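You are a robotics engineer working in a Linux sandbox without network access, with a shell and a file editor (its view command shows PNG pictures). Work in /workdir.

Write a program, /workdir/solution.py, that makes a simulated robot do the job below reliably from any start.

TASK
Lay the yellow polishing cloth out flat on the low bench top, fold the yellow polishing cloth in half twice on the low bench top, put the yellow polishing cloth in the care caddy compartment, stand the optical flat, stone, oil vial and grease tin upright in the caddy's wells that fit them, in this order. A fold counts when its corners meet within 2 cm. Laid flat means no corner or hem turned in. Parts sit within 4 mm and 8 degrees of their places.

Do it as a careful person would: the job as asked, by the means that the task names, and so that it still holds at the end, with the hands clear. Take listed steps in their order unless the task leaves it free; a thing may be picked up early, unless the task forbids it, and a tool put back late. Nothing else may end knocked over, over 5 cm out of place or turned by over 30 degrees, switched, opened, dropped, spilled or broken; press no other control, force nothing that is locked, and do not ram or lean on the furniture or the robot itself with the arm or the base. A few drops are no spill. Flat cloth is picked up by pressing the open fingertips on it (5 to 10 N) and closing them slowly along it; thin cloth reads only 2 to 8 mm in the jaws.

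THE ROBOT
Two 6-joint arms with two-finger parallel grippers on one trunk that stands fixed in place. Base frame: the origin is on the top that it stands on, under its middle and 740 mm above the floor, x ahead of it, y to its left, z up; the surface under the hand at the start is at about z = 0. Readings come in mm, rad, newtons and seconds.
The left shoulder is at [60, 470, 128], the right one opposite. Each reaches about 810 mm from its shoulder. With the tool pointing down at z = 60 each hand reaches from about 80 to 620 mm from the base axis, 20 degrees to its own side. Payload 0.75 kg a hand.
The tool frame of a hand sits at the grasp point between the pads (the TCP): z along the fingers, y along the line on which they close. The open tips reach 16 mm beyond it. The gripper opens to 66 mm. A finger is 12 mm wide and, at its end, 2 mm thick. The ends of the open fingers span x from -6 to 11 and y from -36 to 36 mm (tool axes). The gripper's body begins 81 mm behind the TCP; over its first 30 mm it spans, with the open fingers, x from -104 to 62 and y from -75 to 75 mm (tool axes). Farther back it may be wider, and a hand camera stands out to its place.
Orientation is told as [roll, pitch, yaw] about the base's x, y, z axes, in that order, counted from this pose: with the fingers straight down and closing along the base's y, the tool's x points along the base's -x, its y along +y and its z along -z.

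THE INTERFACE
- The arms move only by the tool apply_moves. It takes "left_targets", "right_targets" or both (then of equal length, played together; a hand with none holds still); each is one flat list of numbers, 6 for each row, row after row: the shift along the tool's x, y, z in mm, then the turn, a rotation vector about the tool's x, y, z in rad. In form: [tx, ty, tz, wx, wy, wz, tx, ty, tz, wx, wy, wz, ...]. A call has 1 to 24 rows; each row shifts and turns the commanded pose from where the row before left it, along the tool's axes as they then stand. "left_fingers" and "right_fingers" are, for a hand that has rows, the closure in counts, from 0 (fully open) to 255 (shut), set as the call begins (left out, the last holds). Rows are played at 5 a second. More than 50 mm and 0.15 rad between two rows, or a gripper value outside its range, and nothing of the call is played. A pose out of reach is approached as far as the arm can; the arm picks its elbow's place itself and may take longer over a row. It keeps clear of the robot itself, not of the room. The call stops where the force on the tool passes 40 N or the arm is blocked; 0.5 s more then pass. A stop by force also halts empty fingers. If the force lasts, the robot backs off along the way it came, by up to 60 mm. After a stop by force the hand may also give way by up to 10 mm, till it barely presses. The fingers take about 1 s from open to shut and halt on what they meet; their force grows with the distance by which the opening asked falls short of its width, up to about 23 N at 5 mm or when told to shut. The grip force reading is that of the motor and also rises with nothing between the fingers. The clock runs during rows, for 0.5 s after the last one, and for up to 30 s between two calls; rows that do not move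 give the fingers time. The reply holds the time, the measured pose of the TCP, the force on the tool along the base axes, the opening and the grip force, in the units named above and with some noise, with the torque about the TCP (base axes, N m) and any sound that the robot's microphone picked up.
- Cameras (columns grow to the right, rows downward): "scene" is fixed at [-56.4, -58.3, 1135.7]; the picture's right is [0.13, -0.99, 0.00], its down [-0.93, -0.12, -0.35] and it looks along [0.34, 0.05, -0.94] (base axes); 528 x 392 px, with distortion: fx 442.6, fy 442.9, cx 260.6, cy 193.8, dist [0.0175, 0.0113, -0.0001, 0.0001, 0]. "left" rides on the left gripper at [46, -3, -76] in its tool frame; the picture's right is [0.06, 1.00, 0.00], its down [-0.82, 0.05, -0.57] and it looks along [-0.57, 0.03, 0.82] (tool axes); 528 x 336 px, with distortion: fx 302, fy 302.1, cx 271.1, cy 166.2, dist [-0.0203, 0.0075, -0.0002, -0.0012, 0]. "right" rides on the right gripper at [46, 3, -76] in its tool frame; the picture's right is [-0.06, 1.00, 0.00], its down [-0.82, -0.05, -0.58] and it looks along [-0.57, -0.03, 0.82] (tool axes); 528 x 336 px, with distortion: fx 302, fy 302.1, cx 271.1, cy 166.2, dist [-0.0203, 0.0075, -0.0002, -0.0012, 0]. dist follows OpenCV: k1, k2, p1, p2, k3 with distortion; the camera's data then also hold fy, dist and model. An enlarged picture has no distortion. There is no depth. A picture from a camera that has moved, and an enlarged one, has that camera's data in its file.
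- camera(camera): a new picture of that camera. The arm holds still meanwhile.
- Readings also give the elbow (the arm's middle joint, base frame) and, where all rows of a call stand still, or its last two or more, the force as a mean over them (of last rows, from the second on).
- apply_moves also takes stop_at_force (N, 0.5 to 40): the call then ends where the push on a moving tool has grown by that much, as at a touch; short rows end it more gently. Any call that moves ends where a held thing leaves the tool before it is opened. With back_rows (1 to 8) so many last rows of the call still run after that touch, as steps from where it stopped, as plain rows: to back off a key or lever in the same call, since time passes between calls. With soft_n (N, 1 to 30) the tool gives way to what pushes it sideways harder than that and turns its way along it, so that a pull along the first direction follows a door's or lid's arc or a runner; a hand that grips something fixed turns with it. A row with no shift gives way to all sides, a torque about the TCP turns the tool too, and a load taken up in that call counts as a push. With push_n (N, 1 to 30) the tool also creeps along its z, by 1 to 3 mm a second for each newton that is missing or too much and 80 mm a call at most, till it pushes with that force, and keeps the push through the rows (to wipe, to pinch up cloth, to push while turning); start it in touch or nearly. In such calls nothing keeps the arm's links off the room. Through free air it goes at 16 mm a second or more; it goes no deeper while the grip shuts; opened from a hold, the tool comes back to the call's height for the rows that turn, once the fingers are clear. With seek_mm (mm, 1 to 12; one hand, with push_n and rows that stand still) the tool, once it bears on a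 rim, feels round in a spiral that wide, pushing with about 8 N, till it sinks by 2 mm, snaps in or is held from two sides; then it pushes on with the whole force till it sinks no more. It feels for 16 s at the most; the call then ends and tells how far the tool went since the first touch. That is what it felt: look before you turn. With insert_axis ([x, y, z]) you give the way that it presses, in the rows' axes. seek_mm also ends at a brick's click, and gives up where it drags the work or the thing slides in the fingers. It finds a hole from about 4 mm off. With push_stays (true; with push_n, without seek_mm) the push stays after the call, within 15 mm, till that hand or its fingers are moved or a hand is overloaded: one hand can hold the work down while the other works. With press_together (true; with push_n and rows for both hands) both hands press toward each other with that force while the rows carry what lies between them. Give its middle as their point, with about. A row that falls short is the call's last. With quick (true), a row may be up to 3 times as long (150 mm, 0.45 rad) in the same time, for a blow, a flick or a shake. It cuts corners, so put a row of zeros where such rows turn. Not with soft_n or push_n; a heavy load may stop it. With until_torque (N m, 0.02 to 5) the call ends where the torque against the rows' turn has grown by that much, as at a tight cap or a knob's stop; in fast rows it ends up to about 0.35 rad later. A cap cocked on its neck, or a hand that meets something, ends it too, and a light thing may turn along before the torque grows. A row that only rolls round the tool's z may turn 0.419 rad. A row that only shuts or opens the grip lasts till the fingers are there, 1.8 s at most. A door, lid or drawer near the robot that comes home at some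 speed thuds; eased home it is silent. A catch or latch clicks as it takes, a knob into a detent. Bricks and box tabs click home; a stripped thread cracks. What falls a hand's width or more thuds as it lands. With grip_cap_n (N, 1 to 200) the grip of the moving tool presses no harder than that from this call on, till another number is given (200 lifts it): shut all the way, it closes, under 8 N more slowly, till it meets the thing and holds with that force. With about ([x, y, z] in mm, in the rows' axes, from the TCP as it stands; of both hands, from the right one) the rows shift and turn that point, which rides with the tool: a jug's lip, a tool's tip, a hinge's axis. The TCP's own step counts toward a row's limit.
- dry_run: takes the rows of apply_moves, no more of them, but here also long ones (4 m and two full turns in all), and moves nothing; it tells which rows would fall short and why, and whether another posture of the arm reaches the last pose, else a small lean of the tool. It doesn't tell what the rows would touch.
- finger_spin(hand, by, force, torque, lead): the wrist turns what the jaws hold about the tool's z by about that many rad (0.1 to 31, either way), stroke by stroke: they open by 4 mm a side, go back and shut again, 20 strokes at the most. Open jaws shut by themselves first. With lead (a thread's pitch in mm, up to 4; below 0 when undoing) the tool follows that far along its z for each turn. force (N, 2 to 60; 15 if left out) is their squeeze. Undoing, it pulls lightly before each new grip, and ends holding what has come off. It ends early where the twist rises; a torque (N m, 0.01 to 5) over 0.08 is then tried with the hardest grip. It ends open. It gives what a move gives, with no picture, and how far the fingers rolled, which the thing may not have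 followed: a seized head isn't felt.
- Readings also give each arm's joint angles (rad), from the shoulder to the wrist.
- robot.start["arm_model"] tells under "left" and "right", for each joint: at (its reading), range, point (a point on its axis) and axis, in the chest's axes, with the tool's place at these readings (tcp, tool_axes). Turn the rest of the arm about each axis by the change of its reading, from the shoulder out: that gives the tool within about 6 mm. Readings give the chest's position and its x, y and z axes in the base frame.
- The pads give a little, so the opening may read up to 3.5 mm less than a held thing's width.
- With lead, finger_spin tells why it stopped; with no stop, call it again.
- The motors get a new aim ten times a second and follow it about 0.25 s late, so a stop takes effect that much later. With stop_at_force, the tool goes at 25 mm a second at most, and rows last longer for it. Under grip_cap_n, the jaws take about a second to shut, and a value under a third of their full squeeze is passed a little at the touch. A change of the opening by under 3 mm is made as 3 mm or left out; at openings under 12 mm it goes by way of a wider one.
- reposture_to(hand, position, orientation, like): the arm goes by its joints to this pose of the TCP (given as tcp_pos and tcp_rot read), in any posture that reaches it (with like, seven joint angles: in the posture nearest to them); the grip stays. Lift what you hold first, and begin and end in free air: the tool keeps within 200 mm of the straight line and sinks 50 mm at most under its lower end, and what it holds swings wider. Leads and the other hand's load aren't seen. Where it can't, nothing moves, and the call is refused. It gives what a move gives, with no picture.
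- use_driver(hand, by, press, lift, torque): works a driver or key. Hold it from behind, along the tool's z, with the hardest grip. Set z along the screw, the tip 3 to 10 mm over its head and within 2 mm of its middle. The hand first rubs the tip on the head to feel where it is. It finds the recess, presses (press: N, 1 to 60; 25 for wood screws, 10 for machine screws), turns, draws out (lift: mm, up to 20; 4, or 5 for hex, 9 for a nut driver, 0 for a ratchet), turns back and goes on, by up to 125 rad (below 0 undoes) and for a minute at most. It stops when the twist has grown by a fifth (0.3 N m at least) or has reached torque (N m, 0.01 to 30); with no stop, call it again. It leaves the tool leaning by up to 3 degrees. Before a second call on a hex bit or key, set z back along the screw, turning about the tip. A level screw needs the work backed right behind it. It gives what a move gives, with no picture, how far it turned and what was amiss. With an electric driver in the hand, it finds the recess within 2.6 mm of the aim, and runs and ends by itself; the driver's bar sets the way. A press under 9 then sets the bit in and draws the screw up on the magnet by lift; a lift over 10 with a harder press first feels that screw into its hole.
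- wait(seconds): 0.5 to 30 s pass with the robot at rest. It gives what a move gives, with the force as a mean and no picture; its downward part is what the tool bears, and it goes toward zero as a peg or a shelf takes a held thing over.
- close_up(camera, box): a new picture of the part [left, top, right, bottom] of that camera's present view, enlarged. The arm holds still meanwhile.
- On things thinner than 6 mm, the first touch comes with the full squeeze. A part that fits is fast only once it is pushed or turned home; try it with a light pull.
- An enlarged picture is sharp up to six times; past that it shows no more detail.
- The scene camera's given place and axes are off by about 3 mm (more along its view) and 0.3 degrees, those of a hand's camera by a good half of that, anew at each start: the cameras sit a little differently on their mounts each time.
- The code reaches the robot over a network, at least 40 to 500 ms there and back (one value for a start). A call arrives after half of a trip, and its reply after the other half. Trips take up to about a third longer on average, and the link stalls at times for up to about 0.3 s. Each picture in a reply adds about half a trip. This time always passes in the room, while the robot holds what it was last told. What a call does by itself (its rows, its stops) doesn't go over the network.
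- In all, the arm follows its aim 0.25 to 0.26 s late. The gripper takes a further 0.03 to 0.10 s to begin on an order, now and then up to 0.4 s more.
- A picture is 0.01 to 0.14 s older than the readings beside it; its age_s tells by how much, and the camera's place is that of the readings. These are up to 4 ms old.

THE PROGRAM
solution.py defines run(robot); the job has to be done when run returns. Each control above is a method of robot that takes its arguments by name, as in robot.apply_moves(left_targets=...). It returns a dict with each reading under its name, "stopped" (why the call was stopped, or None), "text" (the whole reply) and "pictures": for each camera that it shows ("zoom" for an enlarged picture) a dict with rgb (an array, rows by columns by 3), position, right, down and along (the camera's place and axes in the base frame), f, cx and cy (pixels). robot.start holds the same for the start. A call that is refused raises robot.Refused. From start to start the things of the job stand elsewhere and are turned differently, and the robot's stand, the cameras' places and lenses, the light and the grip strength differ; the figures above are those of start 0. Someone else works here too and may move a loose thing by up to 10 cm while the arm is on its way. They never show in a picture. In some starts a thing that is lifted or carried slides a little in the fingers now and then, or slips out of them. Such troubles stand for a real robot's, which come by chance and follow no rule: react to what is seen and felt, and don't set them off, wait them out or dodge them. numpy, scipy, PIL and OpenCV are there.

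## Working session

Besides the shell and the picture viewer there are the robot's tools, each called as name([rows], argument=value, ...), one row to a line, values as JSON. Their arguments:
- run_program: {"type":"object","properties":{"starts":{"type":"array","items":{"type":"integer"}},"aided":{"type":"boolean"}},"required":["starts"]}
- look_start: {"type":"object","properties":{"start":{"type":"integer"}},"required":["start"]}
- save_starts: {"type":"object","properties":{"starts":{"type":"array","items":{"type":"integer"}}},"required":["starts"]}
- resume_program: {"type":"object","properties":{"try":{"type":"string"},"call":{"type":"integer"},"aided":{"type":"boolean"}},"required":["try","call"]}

Start 0 reads:
time_s: 0.0
left_tcp_pos: [276.6, 370.9, 312.7]
left_tcp_rot: [0.007, 0.009, -0.001]
left_wrist_force: [-0.1, 0.6, 0.0]
left_torque: [-0.02, 0.0, 0.04]
left_grip_width: 66.0
left_grip_force: 0.1
left_joint angles: [0.431, -0.353, 0.0, 1.646, -0.002, 1.861, 0.429]
left_elbow: [17.2, 489.9, 429.8]
right_tcp_pos: [395.6, -470.4, 203.3]
right_tcp_rot: [-0.001, 0.014, 0.002]
right_wrist_force: [-0.4, 0.3, -0.5]
right_torque: [-0.02, -0.04, 0.01]
right_grip_width: 66.0
right_grip_force: 0.0
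right_joint angles: [0.0, -0.066, 0.0, 1.73, -0.002, 1.492, -0.003]
right_elbow: [100.1, -469.8, 431.2]
chest position: [-0.2, 0.1, 127.9]
chest axes: [[1.0, 0.0, 0.0], [0.0, 1.0, 0.0], [0.0, 0.0, 1.0]]
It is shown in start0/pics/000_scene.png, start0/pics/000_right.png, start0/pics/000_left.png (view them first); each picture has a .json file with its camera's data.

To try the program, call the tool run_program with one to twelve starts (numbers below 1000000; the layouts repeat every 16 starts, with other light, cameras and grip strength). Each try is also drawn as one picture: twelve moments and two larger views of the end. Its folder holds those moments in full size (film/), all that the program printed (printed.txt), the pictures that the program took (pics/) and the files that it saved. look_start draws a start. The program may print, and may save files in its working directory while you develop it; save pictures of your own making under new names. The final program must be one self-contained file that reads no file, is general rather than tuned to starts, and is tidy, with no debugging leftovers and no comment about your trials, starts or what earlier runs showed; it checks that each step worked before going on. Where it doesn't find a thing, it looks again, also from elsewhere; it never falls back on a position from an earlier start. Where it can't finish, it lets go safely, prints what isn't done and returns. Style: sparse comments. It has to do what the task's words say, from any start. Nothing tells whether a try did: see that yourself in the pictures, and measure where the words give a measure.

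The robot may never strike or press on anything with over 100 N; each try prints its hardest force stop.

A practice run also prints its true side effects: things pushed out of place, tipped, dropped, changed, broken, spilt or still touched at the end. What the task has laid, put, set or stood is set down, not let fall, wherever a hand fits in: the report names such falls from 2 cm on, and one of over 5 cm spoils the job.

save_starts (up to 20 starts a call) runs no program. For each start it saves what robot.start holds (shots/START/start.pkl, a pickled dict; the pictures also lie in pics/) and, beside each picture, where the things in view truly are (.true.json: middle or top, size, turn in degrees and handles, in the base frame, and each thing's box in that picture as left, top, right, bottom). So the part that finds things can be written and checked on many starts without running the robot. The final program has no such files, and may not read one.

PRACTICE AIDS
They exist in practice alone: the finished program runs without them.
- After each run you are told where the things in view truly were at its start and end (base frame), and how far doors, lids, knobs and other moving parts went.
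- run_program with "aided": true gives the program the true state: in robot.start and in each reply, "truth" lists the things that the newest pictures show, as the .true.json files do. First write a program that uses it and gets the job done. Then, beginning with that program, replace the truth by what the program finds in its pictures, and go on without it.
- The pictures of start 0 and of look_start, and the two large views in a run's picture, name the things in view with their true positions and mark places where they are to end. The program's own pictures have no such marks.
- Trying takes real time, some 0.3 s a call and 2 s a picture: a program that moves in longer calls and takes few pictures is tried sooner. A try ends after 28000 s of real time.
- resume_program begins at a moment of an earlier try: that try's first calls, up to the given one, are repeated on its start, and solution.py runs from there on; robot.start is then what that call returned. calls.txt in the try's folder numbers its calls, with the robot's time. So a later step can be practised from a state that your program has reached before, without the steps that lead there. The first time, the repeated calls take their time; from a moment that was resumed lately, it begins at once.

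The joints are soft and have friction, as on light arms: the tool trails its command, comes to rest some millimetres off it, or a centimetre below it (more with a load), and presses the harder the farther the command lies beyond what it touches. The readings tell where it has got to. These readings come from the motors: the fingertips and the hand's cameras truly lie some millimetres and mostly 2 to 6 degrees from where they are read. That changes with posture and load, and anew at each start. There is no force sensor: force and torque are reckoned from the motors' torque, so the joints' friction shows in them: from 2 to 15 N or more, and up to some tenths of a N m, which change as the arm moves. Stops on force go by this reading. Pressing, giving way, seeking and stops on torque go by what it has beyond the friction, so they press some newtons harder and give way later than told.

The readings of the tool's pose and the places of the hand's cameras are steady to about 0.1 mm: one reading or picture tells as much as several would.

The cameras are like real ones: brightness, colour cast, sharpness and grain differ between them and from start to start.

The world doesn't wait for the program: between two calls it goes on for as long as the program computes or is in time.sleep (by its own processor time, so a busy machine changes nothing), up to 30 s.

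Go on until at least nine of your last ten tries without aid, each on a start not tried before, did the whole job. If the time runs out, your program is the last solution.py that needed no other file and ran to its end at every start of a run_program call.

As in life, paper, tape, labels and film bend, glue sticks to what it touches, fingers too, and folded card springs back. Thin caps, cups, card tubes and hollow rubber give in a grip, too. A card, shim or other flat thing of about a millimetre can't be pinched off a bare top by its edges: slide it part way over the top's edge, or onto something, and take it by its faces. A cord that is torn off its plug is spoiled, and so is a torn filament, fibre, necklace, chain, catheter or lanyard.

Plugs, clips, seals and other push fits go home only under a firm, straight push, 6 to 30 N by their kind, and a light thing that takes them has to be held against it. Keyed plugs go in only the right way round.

```bash
cd /workdir; ls -laR . | head -60; cat start0/pics/*.json; nproc; free -g; python3 -V
```

```text
.:
total 16
drwxr-xr-x  4 agent agent 4096 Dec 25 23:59 .
drwxr-xr-x 22 root  root  4096 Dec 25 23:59 ..
drwxr-xr-x  2 agent agent 4096 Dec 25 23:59 pics
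drwxr-xr-x  3 agent agent 4096 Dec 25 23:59 start0

./pics:
total 8
drwxr-xr-x 2 agent agent 4096 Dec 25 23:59 .
drwxr-xr-x 4 agent agent 4096 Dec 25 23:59 ..

./start0:
total 12
drwxr-xr-x 3 agent agent 4096 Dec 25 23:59 .
drwxr-xr-x 4 agent agent 4096 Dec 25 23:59 ..
drwxr-xr-x 2 agent agent 4096 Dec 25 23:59 pics

./start0/pics:
total 704
drwxr-xr-x 2 agent agent   4096 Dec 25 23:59 .
drwxr-xr-x 3 agent agent   4096 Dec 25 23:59 ..
-rw-r--r-- 1 agent agent    274 Jan  1  1970 000_left.json
-rw-r--r-- 1 agent agent 210838 Jan  1  1970 000_left.png
-rw-r--r-- 1 agent agent    277 Jan  1  1970 000_right.json
-rw-r--r-- 1 agent agent 186614 Jan  1  1970 000_right.png
-rw-r--r-- 1 agent agent    270 Jan  1  1970 000_scene.json
-rw-r--r-- 1 agent agent 295825 Jan  1  1970 000_scene.png
{"position": [230.6, 368.3, 390.3], "right": [-0.0586, 0.9983, 0.0071], "down": [0.8222, 0.0442, 0.5676], "along": [0.5662, 0.039, -0.8233], "f": 302.0, "cx": 271.1, "cy": 166.2, "fy": 302.1, "dist": [-0.0203, 0.0075, -0.0002, -0.0012, 0], "model": "radial", "age_s": 0.025}{"position": [349.6, -468.4, 281.3], "right": [0.0571, 0.9984, -0.0037], "down": [0.8247, -0.0451, 0.5639], "along": [0.5628, -0.0352, -0.8258], "f": 302.0, "cx": 271.1, "cy": 166.2, "fy": 302.1, "dist": [-0.0203, 0.0075, -0.0002, -0.0012, 0], "model": "radial", "age_s": 0.05}{"position": [-56.4, -58.3, 1135.7], "right": [0.1322, -0.9912, 0.0], "down": [-0.9293, -0.124, -0.348], "along": [0.345, 0.046, -0.9375], "f": 442.6, "cx": 260.6, "cy": 193.8, "fy": 442.9, "dist": [0.0175, 0.0113, -0.0001, 0.0001, 0], "model": "radial", "age_s": 0.028}2
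               total        used        free      shared  buff/cache   available
Mem:               3           0           3           0           0           3
Swap:              0           0           0
Python 3.13.15
```

View /workdir/start0/pics/000_scene.png

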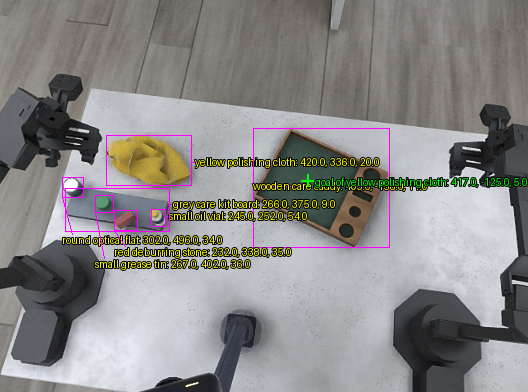

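View /workdir/start0/pics/000_right.png

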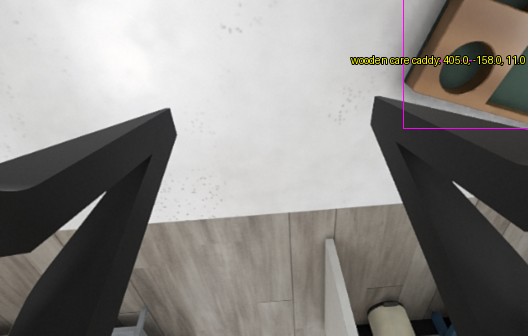

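View /workdir/start0/pics/000_left.png

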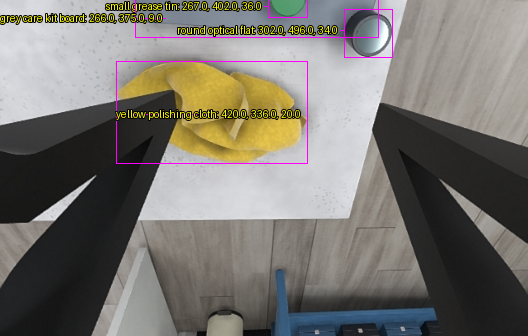

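save_starts(starts=[0,1,2,3,4,5,6,7,8,9,10,11,12,13,14,15])

```text
shots/0: start.pkl, pics/000_scene.true.json, pics/000_right.true.json, pics/000_left.true.json
shots/1: start.pkl, pics/000_scene.true.json, pics/000_right.true.json, pics/000_left.true.json
shots/2: start.pkl, pics/000_scene.true.json, pics/000_right.true.json, pics/000_left.true.json
shots/3: start.pkl, pics/000_scene.true.json, pics/000_right.true.json, pics/000_left.true.json
shots/4: start.pkl, pics/000_scene.true.json, pics/000_right.true.json, pics/000_left.true.json
shots/5: start.pkl, pics/000_scene.true.json, pics/000_right.true.json, pics/000_left.true.json
shots/6: start.pkl, pics/000_scene.true.json, pics/000_right.true.json, pics/000_left.true.json
shots/7: start.pkl, pics/000_scene.true.json, pics/000_right.true.json, pics/000_left.true.json
shots/8: start.pkl, pics/000_scene.true.json, pics/000_right.true.json, pics/000_left.true.json
shots/9: start.pkl, pics/000_scene.true.json, pics/000_right.true.json, pics/000_left.true.json
shots/10: start.pkl, pics/000_scene.true.json, pics/000_right.true.json, pics/000_left.true.json
shots/11: start.pkl, pics/000_scene.true.json, pics/000_right.true.json, pics/000_left.true.json
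shots/12: start.pkl, pics/000_scene.true.json, pics/000_right.true.json, pics/000_left.true.json
shots/13: start.pkl, pics/000_scene.true.json, pics/000_right.true.json, pics/000_left.true.json
shots/14: start.pkl, pics/000_scene.true.json, pics/000_right.true.json, pics/000_left.true.json
shots/15: start.pkl, pics/000_scene.true.json, pics/000_right.true.json, pics/000_left.true.json
```

look_start(start=1)

```text
time_s: 0.0
left_tcp_pos: [302.9, 331.0, 269.2]
left_tcp_rot: [0.005, 0.01, -0.003]
left_wrist_force: [-0.6, 0.4, -0.2]
left_torque: [0.0, 0.01, 0.02]
left_grip_width: 66.1
left_grip_force: 0.0
left_joint angles: [0.52, -0.248, 0.0, 1.7, 0.0, 1.702, 0.517]
left_elbow: [46.0, 478.0, 433.0]
right_tcp_pos: [395.6, -469.0, 203.6]
right_tcp_rot: [0.002, 0.014, -0.002]
right_wrist_force: [-0.5, -0.3, -0.7]
right_torque: [0.01, 0.0, 0.01]
right_grip_width: 66.1
right_grip_force: 0.0
right_joint angles: [0.002, -0.066, 0.0, 1.73, 0.002, 1.492, 0.002]
right_elbow: [100.1, -469.9, 431.0]
chest position: [-0.0, 0.1, 128.0]
chest axes: [[1.0, 0.0, 0.0], [0.0, 1.0, 0.0], [0.0, 0.0, 1.0]]
pictures: runs/002_start1/pics/000_scene.png, runs/002_start1/pics/000_right.png, runs/002_start1/pics/000_left.png
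```

```bash
cd /workdir; ls shots/0 shots/0/pics; cat shots/0/pics/000_scene.true.json; echo; python3 -c "
import pickle
d=pickle.load(open('shots/0/start.pkl','rb'))
for k,v in d.items():
    if k=='pictures':
        for c,p in v.items(): print(c,{a:(b if a!='rgb' else b.shape) for a,b in p.items()})
    else: print(k,repr(v))
"; pip list 2>/dev/null
```

```text
shots/0:
pics
start.pkl

shots/0/pics:
000_left.json
000_left.png
000_left.true.json
000_right.json
000_right.png
000_right.true.json
000_scene.json
000_scene.png
000_scene.true.json
{"time_s": 0.0, "things": [{"name": "yellow polishing cloth", "centre": [420.0, 336.0, 20.0], "corners": [[352.0, 245.0, 26.0], [388.0, 196.0, 14.0], [462.0, 412.0, 1.0], [420.0, 444.0, 16.0]], "top_z": 84.0, "own_corners": [[476.0, 338.0, 1.0], [420.0, 444.0, 16.0], [404.0, 343.0, 84.0], [357.0, 239.0, 1.0]], "lies_open": 0.24, "box": [106, 135, 191, 185]}, {"name": "low bench top", "top": [230.0, -200.0, 0.0], "size": [1480.0, 780.0], "yaw": 90.0}, {"name": "care caddy compartment", "top": [417.0, -125.0, 5.0], "size": [212.0, 212.0], "yaw": 161.0}, {"name": "wooden care caddy", "centre": [405.0, -158.0, 11.0], "size": [230.0, 300.0, 22.0], "yaw": 161.0, "tilt": 0, "foot_top_z": [0.0, 22.0], "box": [253, 128, 389, 247]}, {"name": "round optical flat", "centre": [302.0, 496.0, 34.0], "size": [44.0, 44.0, 32.0], "yaw": -50.0, "tilt": 0, "foot_top_z": [18.0, 50.0], "box": [62, 177, 83, 197]}, {"name": "red deburring stone", "centre": [232.0, 338.0, 35.0], "size": [18.0, 50.0, 34.0], "yaw": 44.0, "tilt": 0, "foot_top_z": [18.0, 52.0], "box": [114, 210, 137, 230]}, {"name": "small oil vial", "centre": [245.0, 252.0, 54.0], "size": [28.0, 28.0, 72.0], "yaw": 174.0, "tilt": 0, "foot_top_z": [18.0, 90.0], "box": [151, 209, 165, 226]},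 {"name": "small grease tin", "centre": [267.0, 402.0, 36.0], "size": [36.0, 36.0, 36.0], "yaw": 88.0, "tilt": 0, "foot_top_z": [18.0, 54.0], "box": [95, 195, 113, 212]}, {"name": "grey care kit board", "centre": [266.0, 375.0, 9.0], "size": [260.0, 80.0, 18.0], "yaw": 88.0, "tilt": 0, "foot_top_z": [0.0, 18.0], "box": [65, 188, 169, 231]}]}
stopped None
text 'time_s: 0.0\nleft_tcp_pos: [276.6, 370.9, 312.7]\nleft_tcp_rot: [0.007, 0.009, -0.001]\nleft_wrist_force: [-0.1, 0.6, 0.0]\nleft_torque: [-0.02, 0.0, 0.04]\nleft_grip_width: 66.0\nleft_grip_force: 0.1\nleft_joint angles: [0.431, -0.353, 0.0, 1.646, -0.002, 1.861, 0.429]\nleft_elbow: [17.2, 489.9, 429.8]\nright_tcp_pos: [395.6, -470.4, 203.3]\nright_tcp_rot: [-0.001, 0.014, 0.002]\nright_wrist_force: [-0.4, 0.3, -0.5]\nright_torque: [-0.02, -0.04, 0.01]\nright_grip_width: 66.0\nright_grip_force: 0.0\nright_joint angles: [0.0, -0.066, 0.0, 1.73, -0.002, 1.492, -0.003]\nright_elbow: [100.1, -469.8, 431.2]\nchest position: [-0.2, 0.1, 127.9]\nchest axes: [[1.0, 0.0, 0.0], [0.0, 1.0, 0.0], [0.0, 0.0, 1.0]]'
time_s 0.0
left_tcp_pos [276.6, 370.9, 312.7]
left_tcp_rot [0.007, 0.009, -0.001]
left_wrist_force [-0.1, 0.6, 0.0]
left_torque [-0.02, 0.0, 0.04]
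left_grip_width 66.0
left_grip_force 0.1
left_joint angles [0.431, -0.353, 0.0, 1.646, -0.002, 1.861, 0.429]
left_elbow [17.2, 489.9, 429.8]
right_tcp_pos [395.6, -470.4, 203.3]
right_tcp_rot [-0.001, 0.014, 0.002]
right_wrist_force [-0.4, 0.3, -0.5]
right_torque [-0.02, -0.04, 0.01]
right_grip_width 66.0
right_grip_force 0.0
right_joint angles [0.0, -0.066, 0.0, 1.73, -0.002, 1.492, -0.003]
right_elbow [100.1, -469.8, 431.2]
chest position [-0.2, 0.1, 127.9]
chest axes [[1.0, 0.0, 0.0], [0.0, 1.0, 0.0], [0.0, 0.0, 1.0]]
scene {'position': array([ -56.4,  -58.3, 1135.7]), 'right': array([ 0.1322, -0.9912,  0.    ]), 'down': array([-0.9293, -0.124 , -0.348 ]), 'along': array([ 0.345 ,  0.046 , -0.9375]), 'f': 442.6, 'cx': 260.6, 'cy': 193.8, 'fy': 442.9, 'dist': array([ 0.0175,  0.0113, -0.0001,  0.0001,  0.    ]), 'model': 'radial', 'age_s': 0.028, 'rgb': (392, 528, 3)}
right {'position': array([ 349.6, -468.4,  281.3]), 'right': array([ 0.0571,  0.9984, -0.0037]), 'down': array([ 0.8247, -0.0451,  0.5639]), 'along': array([ 0.5628, -0.0352, -0.8258]), 'f': 302.0, 'cx': 271.1, 'cy': 166.2, 'fy': 302.1, 'dist': array([-0.0203,  0.0075, -0.0002, -0.0012,  0.    ]), 'model': 'radial', 'age_s': 0.05, 'rgb': (336, 528, 3)}
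left {'position': array([230.6, 368.3, 390.3]), 'right': array([-0.0586,  0.9983,  0.0071]), 'down': array([0.8222, 0.0442, 0.5676]), 'along': array([ 0.5662,  0.039 , -0.8233]), 'f': 302.0, 'cx': 271.1, 'cy': 166.2, 'fy': 302.1, 'dist': array([-0.0203,  0.0075, -0.0002, -0.0012,  0.    ]), 'model': 'radial', 'age_s': 0.025, 'rgb': (336, 528, 3)}
arm_model {'left': {'at': [0.43162, -0.35308, 0.0, 1.64567, -0.00227, 1.86139, 0.42883], 'range': [[-3.05433, 3.05433], [-1.81514, 1.22173], [0.0, 0.0], [0.03491, 3.10669], [-3.05433, 3.05433], [-1.8326, 2.19911], [-3.05433, 3.05433]], 'point': [[60.0, 470.0, -48.0], [60.0, 470.0, 0.0], [60.0, 470.0, 0.0], [16.5, 490.0, 302.1], [191.2, 409.6, 357.1], [278.5, 369.3, 384.5], [277.4, 370.1, 279.8]], 'axis': [[0.0, 0.0, -1.0], [0.4184, 0.9083, 0.0], [0.0, 0.0, 0.0], [0.4184, 0.9083, 0.0], [-0.8733, 0.4023, -0.2747], [0.4178, 0.9085, 0.0022], [0.0102, -0.0071, 0.9999]], 'slides': [False, False, False, False, False, False, False], 'tcp': [276.6, 370.8, 184.8], 'tool_axes': [[-1.0, 0.0014, 0.0094], [0.0014, 1.0, 0.0071], [-0.0094, 0.0071, -0.9999]]}, 'right': {'at': [0.0, -0.06562, 0.0, 1.73032, -0.00227, 1.49156, -0.00314], 'range': [[-3.05433, 3.05433], [-1.81514, 1.22173], [0.0, 0.0], [0.03491, 3.10669], [-3.05433, 3.05433], [-1.8326, 2.19911], [-3.05433, 3.05433]], 'point': [[60.0, -470.0, -48.0], [60.0, -470.0, 0.0], [60.0, -470.0, 0.0], [99.7, -470.0, 303.3], [298.9, -470.0, 284.5], [398.4, -470.0, 275.2], [396.9, -470.3, 170.4]], 'axis': [[0.0, 0.0, 1.0], [0.0, 1.0, 0.0], [0.0, 0.0, 0.0], [0.0, 1.0, 0.0], [0.9956, 0.0, -0.0938], [-0.0002, 1.0, -0.0023], [-0.0146, -0.0023, -0.9999]], 'slides': [False, False, False, False, False, False, False], 'tcp': [395.6, -470.5, 75.4], 'tool_axes': [[-0.9999, -0.0026, 0.0138], [-0.0026, 1.0,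 -0.0023], [-0.0138, -0.0023, -0.9999]]}}
```

```bash
cd /workdir; mkdir -p dev; python3 -c "
from PIL import Image
import pickle
for g in range(4):
    M=Image.new('RGB',(528*2*3//2,392*2*3//2))
    for i in range(4):
        d=pickle.load(open(f'shots/{g*4+i}/start.pkl','rb'))
        im=Image.fromarray(d['pictures']['scene']['rgb']).resize((792,588),Image.LANCZOS)
        M.paste(im,((i%2)*792,(i//2)*588))
    M.save(f'dev/m{g}.png')
"
```

```text
(no output)
```

View /workdir/dev/m0.png

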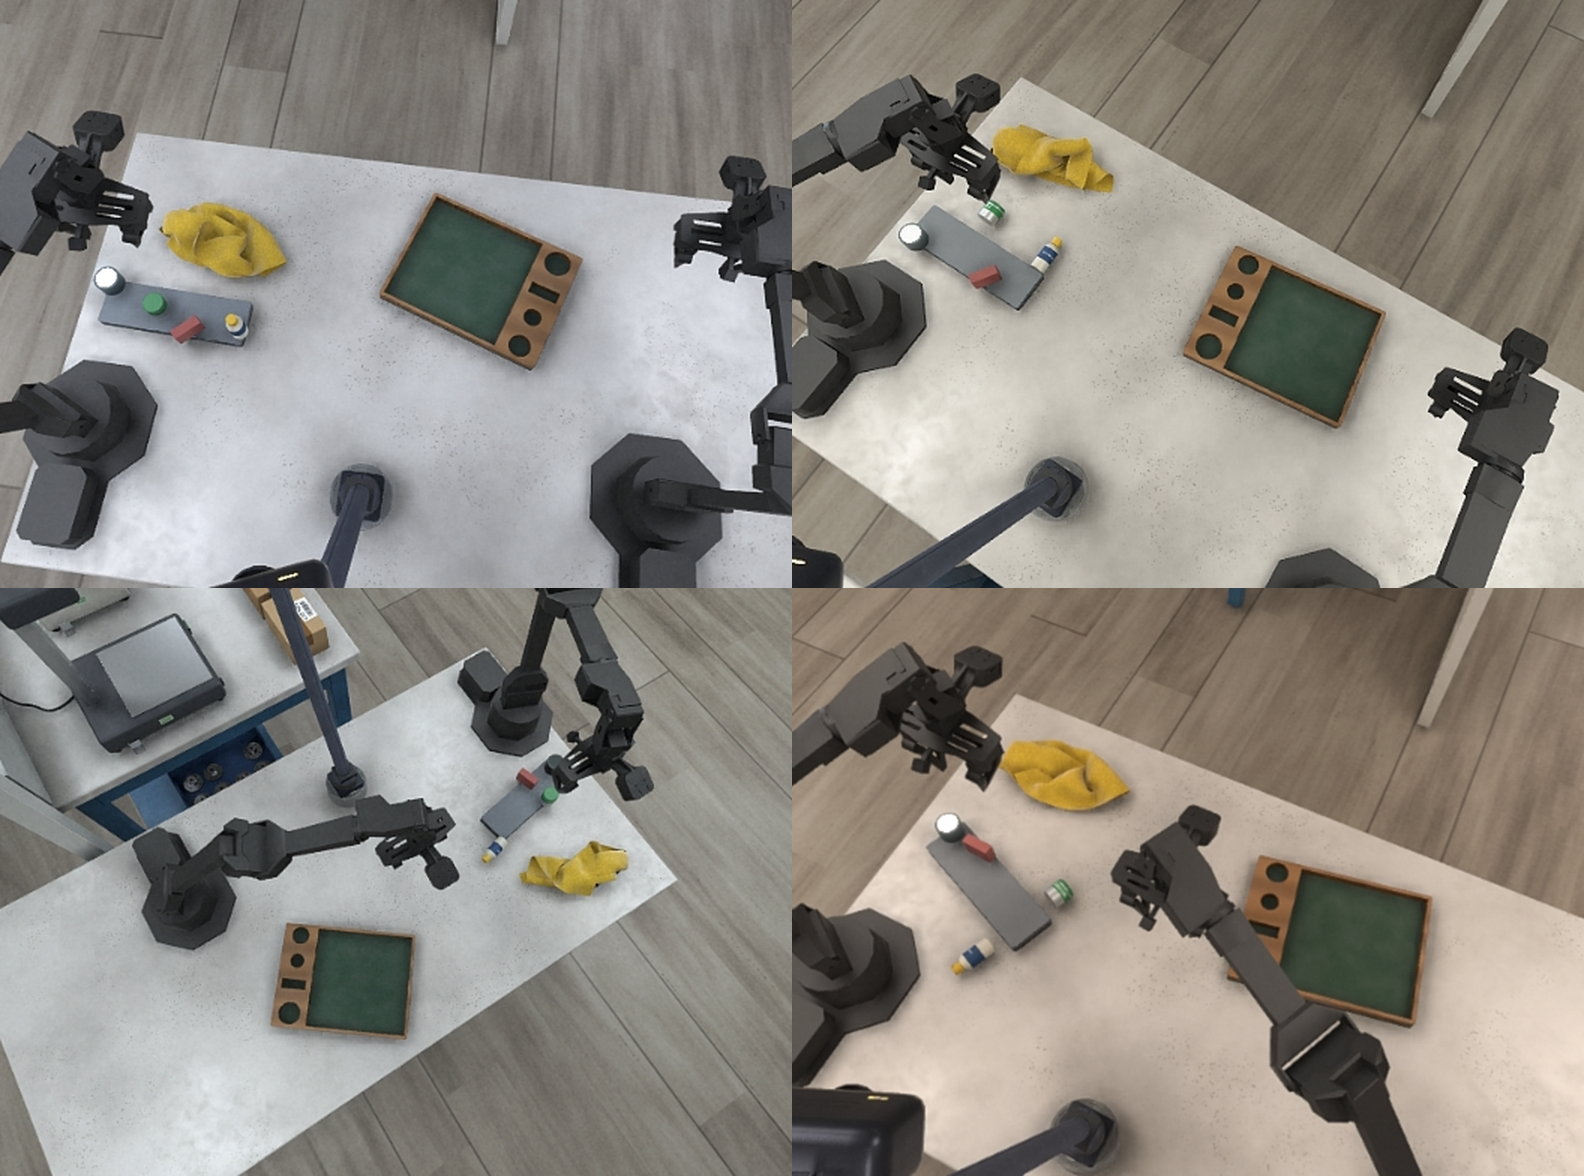

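View /workdir/dev/m1.png

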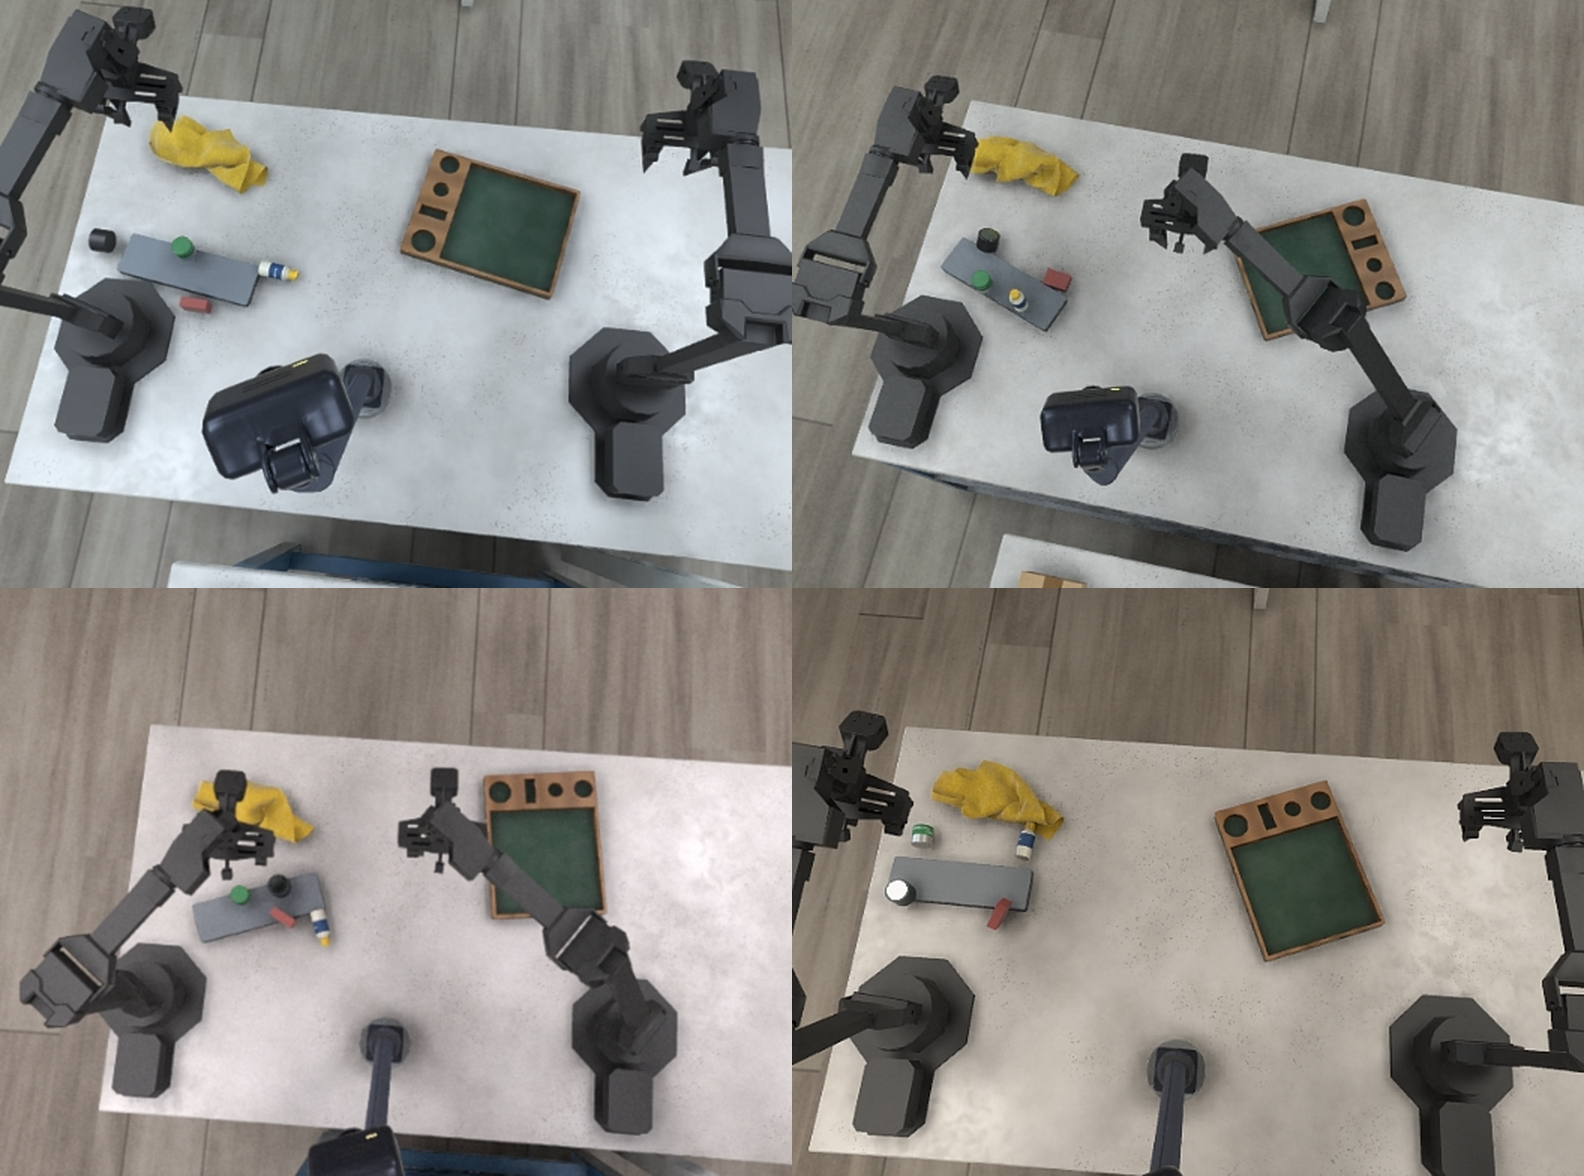

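```bash
cd /workdir; python3 -c "
import json
for s in range(16):
    T={}
    for c in ['left','right','scene']:
        for t in json.load(open(f'shots/{s}/pics/000_{c}.true.json'))['things']: T[t['name']]=t
    print('---',s)
    for n,t in T.items():
        if 'cloth' in n: print(' ',n,t['centre'],t['top_z'],t['own_corners'],t['lies_open'])
        else: print(' ',n,t.get('centre',t.get('top')),t['size'],t['yaw'])
" | sed 's/\.0//g'; python3 -c "
import numpy,scipy,cv2,PIL;print(numpy.__version__,scipy.__version__,cv2.__version__,PIL.__version__)"
```

```text
--- 0
  yellow polishing cloth [420, 336, 20] 84 [[476, 338, 1], [420, 444, 16], [404, 343, 84], [357, 239, 1]] 0.24
  low bench top [230, -200, 0] [1480, 780] 90
  care caddy compartment [417, -125, 5] [212, 212] 161
  wooden care caddy [405, -158, 11] [230, 300, 22] 161
  round optical flat [302, 496, 34] [44, 44, 32] -50
  red deburring stone [232, 338, 35] [18, 50, 34] 44
  small oil vial [245, 252, 54] [28, 28, 72] 174
  small grease tin [267, 402, 36] [36, 36, 36] 88
  grey care kit board [266, 375, 9] [260, 80, 18] 88
--- 1
  yellow polishing cloth [495, 391, 22] 60 [[538, 412, 1], [456, 480, 1], [553, 392, 1], [508, 238, 1]] 0.21
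  low bench top [230, -200, 0] [1480, 780] 90
  care caddy compartment [440, -223, 5] [212, 212] 6
  wooden care caddy [436, -189, 11] [230, 300, 22] 6
  round optical flat [223, 482, 34] [44, 44, 32] -4
  red deburring stone [230, 322, 35] [18, 50, 34] -124
  small oil vial [331, 261, 14] [28, 28, 72] -89
  small grease tin [342, 400, 18] [36, 36, 36] -89
  grey care kit board [256, 375, 9] [260, 80, 18] 89
--- 2
  yellow polishing cloth [489, 368, 22] 62 [[537, 363, 1], [501, 458, 1], [549, 340, 11], [413, 237, 1]] 0.22
  low bench top [230, -200, 0] [1480, 780] 90
  care caddy compartment [429, -220, 5] [212, 212] 142
  wooden care caddy [408, -248, 11] [230, 300, 22] 142
  round optical flat [235, 467, 34] [44, 44, 32] -59
  red deburring stone [230, 386, 35] [18, 50, 34] 106
  small oil vial [335, 214, 14] [28, 28, 72] -165
  small grease tin [298, 402, 36] [36, 36, 36] 79
  grey care kit board [265, 370, 9] [260, 80, 18] 100
--- 3
  yellow polishing cloth [539, 371, 20] 59 [[598, 403, 3], [514, 431, 1], [492, 428, 34], [562, 249, 1]] 0.24
  low bench top [280, -200, 0] [1480, 780] 90
  care caddy compartment [460, -242, 5] [212, 212] 10
  wooden care caddy [454, -208, 11] [230, 300, 22] 10
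  round optical flat [344, 466, 34] [44, 44, 32] 7
  red deburring stone [331, 397, 35] [18, 50, 34] 177
  small oil vial [162, 305, 14] [28, 28, 72] 67
  small grease tin [323, 237, 18] [36, 36, 36] -112
  grey care kit board [288, 359, 9] [260, 80, 18] 68
--- 4
  yellow polishing cloth [447, 386, 19] 61 [[493, 380, 1], [451, 470, 1], [510, 340, 1], [386, 249, 1]] 0.22
  low bench top [180, -150, 0] [1480, 780] 90
  care caddy compartment [344, -243, 5] [212, 212] -13
  wooden care caddy [352, -209, 11] [230, 300, 22] -13
  round optical flat [231, 529, 22] [44, 44, 32] -2
  red deburring stone [124, 329, 17] [18, 50, 34] 177
  small oil vial [206, 187, 14] [28, 28, 72] 173
  small grease tin [226, 366, 36] [36, 36, 36] 158
  grey care kit board [194, 357, 9] [260, 80, 18] 81
--- 5
  yellow polishing cloth [487, 410, 19] 54 [[534, 423, 1], [481, 524, 1], [548, 390, 8], [447, 286, 1]] 0.21
  low bench top [230, -200, 0] [1480, 780] 90
  care caddy compartment [359, -232, 5] [212, 212] -152
  wooden care caddy [375, -263, 11] [230, 300, 22] -152
  round optical flat [297, 409, 25] [44, 44, 32] 175
  red deburring stone [246, 251, 9] [18, 50, 34] 9
  small oil vial [178, 307, 54] [28, 28, 72] 43
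  small grease tin [205, 390, 36] [36, 36, 36] 99
  grey care kit board [218, 356, 9] [260, 80, 18] 70
--- 6
  yellow polishing cloth [459, 325, 19] 52 [[507, 325, 1], [454, 419, 1], [518, 327, 14], [424, 189, 1]] 0.21
  low bench top [230, -200, 0] [1480, 780] 90
  care caddy compartment [388, -300, 5] [212, 212] -84
  wooden care caddy [423, -296, 11] [230, 300, 22] -84
  round optical flat [293, 235, 34] [44, 44, 32] 90
  red deburring stone [229, 221, 35] [18, 50, 34] -28
  small oil vial [217, 145, 14] [28, 28, 72] -70
  small grease tin [269, 310, 36] [36, 36, 36] 144
  grey care kit board [251, 276, 9] [260, 80, 18] 110
--- 7
  yellow polishing cloth [481, 404, 17] 51 [[524, 398, 1], [473, 495, 1], [560, 425, 12], [405, 276, 1]] 0.22
  low bench top [230, -150, 0] [1480, 780] 90
  care caddy compartment [348, -211, 5] [212, 212] -69
  wooden care caddy [381, -198, 11] [230, 300, 22] -69
  round optical flat [273, 523, 34] [44, 44, 32] 160
  red deburring stone [248, 340, 29] [18, 50, 34] 69
  small oil vial [398, 316, 14] [28, 28, 72] -96
  small grease tin [389, 512, 18] [36, 36, 36] 95
  grey care kit board [304, 427, 9] [260, 80, 18] 89
--- 8
  yellow polishing cloth [527, 373, 22] 65 [[572, 365, 1], [553, 469, 1], [581, 357, 1], [474, 273, 1]] 0.21
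  low bench top [230, -200, 0] [1480, 780] 90
  care caddy compartment [439, -254, 5] [212, 212] 20
  wooden care caddy [427, -221, 11] [230, 300, 22] 20
  round optical flat [241, 474, 34] [44, 44, 32] 18
  red deburring stone [242, 312, 35] [18, 50, 34] 78
  small oil vial [303, 415, 54] [28, 28, 72] 60
  small grease tin [247, 367, 36] [36, 36, 36] 119
  grey care kit board [249, 346, 9] [260, 80, 18] 78
--- 9
  yellow polishing cloth [509, 318, 18] 51 [[553, 319, 1], [501, 398, 1], [573, 329, 5], [446, 218, 1]] 0.22
  low bench top [230, -200, 0] [1480, 780] 90
  care caddy compartment [442, -281, 5] [212, 212] -8
  wooden care caddy [447, -246, 11] [230, 300, 22] -8
  round optical flat [258, 430, 34] [44, 44, 32] 174
  red deburring stone [308, 295, 9] [18, 50, 34] 164
  small oil vial [202, 218, 54] [28, 28, 72] 142
  small grease tin [173, 361, 18] [36, 36, 36] -105
  grey care kit board [241, 320, 9] [260, 80, 18] 74
--- 10
  yellow polishing cloth [547, 367, 21] 60 [[584, 370, 1], [526, 456, 1], [608, 385, 8], [496, 216, 1]] 0.21
  low bench top [230, -200, 0] [1480, 780] 90
  care caddy compartment [353, -81, 5] [212, 212] -148
  wooden care caddy [372, -111, 11] [230, 300, 22] -148
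  round optical flat [296, 234, 34] [44, 44, 32] 40
  red deburring stone [199, 304, 9] [18, 50, 34] -63
  small oil vial [297, 400, 54] [28, 28, 72] 77
  small grease tin [234, 376, 36] [36, 36, 36] 35
  grey care kit board [272, 359, 9] [260, 80, 18] 91
--- 11
  yellow polishing cloth [522, 449, 20] 63 [[570, 465, 1], [501, 567, 1], [591, 447, 1], [498, 327, 1]] 0.21
  low bench top [230, -150, 0] [1480, 780] 90
  care caddy compartment [347, -239, 5] [212, 212] -73
  wooden care caddy [381, -229, 11] [230, 300, 22] -73
  round optical flat [204, 520, 22] [44, 44, 32] -155
  red deburring stone [325, 322, 9] [18, 50, 34] 34
  small oil vial [229, 326, 54] [28, 28, 72] 146
  small grease tin [256, 382, 36] [36, 36, 36] 87
  grey care kit board [255, 354, 9] [260, 80, 18] 87
--- 12
  yellow polishing cloth [537, 314, 21] 78 [[583, 315, 1], [539, 408, 1], [586, 314, 78], [463, 174, 1]] 0.22
  low bench top [280, -200, 0] [1480, 780] 90
  care caddy compartment [452, -345, 5] [212, 212] 11
  wooden care caddy [445, -310, 11] [230, 300, 22] 11
  round optical flat [390, 338, 22] [44, 44, 32] -69
  red deburring stone [284, 301, 35] [18, 50, 34] 160
  small oil vial [398, 271, 14] [28, 28, 72] -76
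  small grease tin [293, 377, 36] [36, 36, 36] 104
  grey care kit board [300, 350, 9] [260, 80, 18] 104
--- 13
  yellow polishing cloth [487, 368, 18] 49 [[530, 388, 1], [440, 444, 1], [528, 427, 6], [465, 230, 1]] 0.22
  low bench top [230, -200, 0] [1480, 780] 90
  care caddy compartment [374, -143, 5] [212, 212] -127
  wooden care caddy [402, -163, 11] [230, 300, 22] -127
  round optical flat [306, 417, 22] [44, 44, 32] 101
  red deburring stone [194, 228, 9] [18, 50, 34] 41
  small oil vial [338, 328, 14] [28, 28, 72] -78
  small grease tin [213, 377, 36] [36, 36, 36] 155
  grey care kit board [253, 295, 9] [260, 80, 18] 101
--- 14
  yellow polishing cloth [510, 432, 19] 55 [[554, 440, 1], [471, 527, 1], [574, 477, 1], [492, 295, 1]] 0.21
  low bench top [230, -200, 0] [1480, 780] 90
  care caddy compartment [348, -220, 5] [212, 212] -33
  wooden care caddy [367, -191, 11] [230, 300, 22] -33
  round optical flat [320, 498, 22] [44, 44, 32] 98
  red deburring stone [282, 308, 35] [18, 50, 34] -95
  small oil vial [341, 416, 14] [28, 28, 72] 97
  small grease tin [218, 475, 36] [36, 36, 36] -42
  grey care kit board [252, 386, 9] [260, 80, 18] 99
--- 15
  yellow polishing cloth [471, 363, 21] 62 [[527, 377, 1], [456, 460, 1], [549, 370, 1], [431, 242, 1]] 0.22
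  low bench top [230, -150, 0] [1480, 780] 90
  care caddy compartment [361, -55, 5] [212, 212] -134
  wooden care caddy [386, -79, 11] [230, 300, 22] -134
  round optical flat [224, 499, 34] [44, 44, 32] 51
  red deburring stone [260, 285, 35] [18, 50, 34] 176
  small oil vial [327, 460, 14] [28, 28, 72] 82
  small grease tin [313, 383, 18] [36, 36, 36] -98
  grey care kit board [230, 388, 9] [260, 80, 18] 86
2.3.5 1.16.1 4.12.0 12.3.0
```

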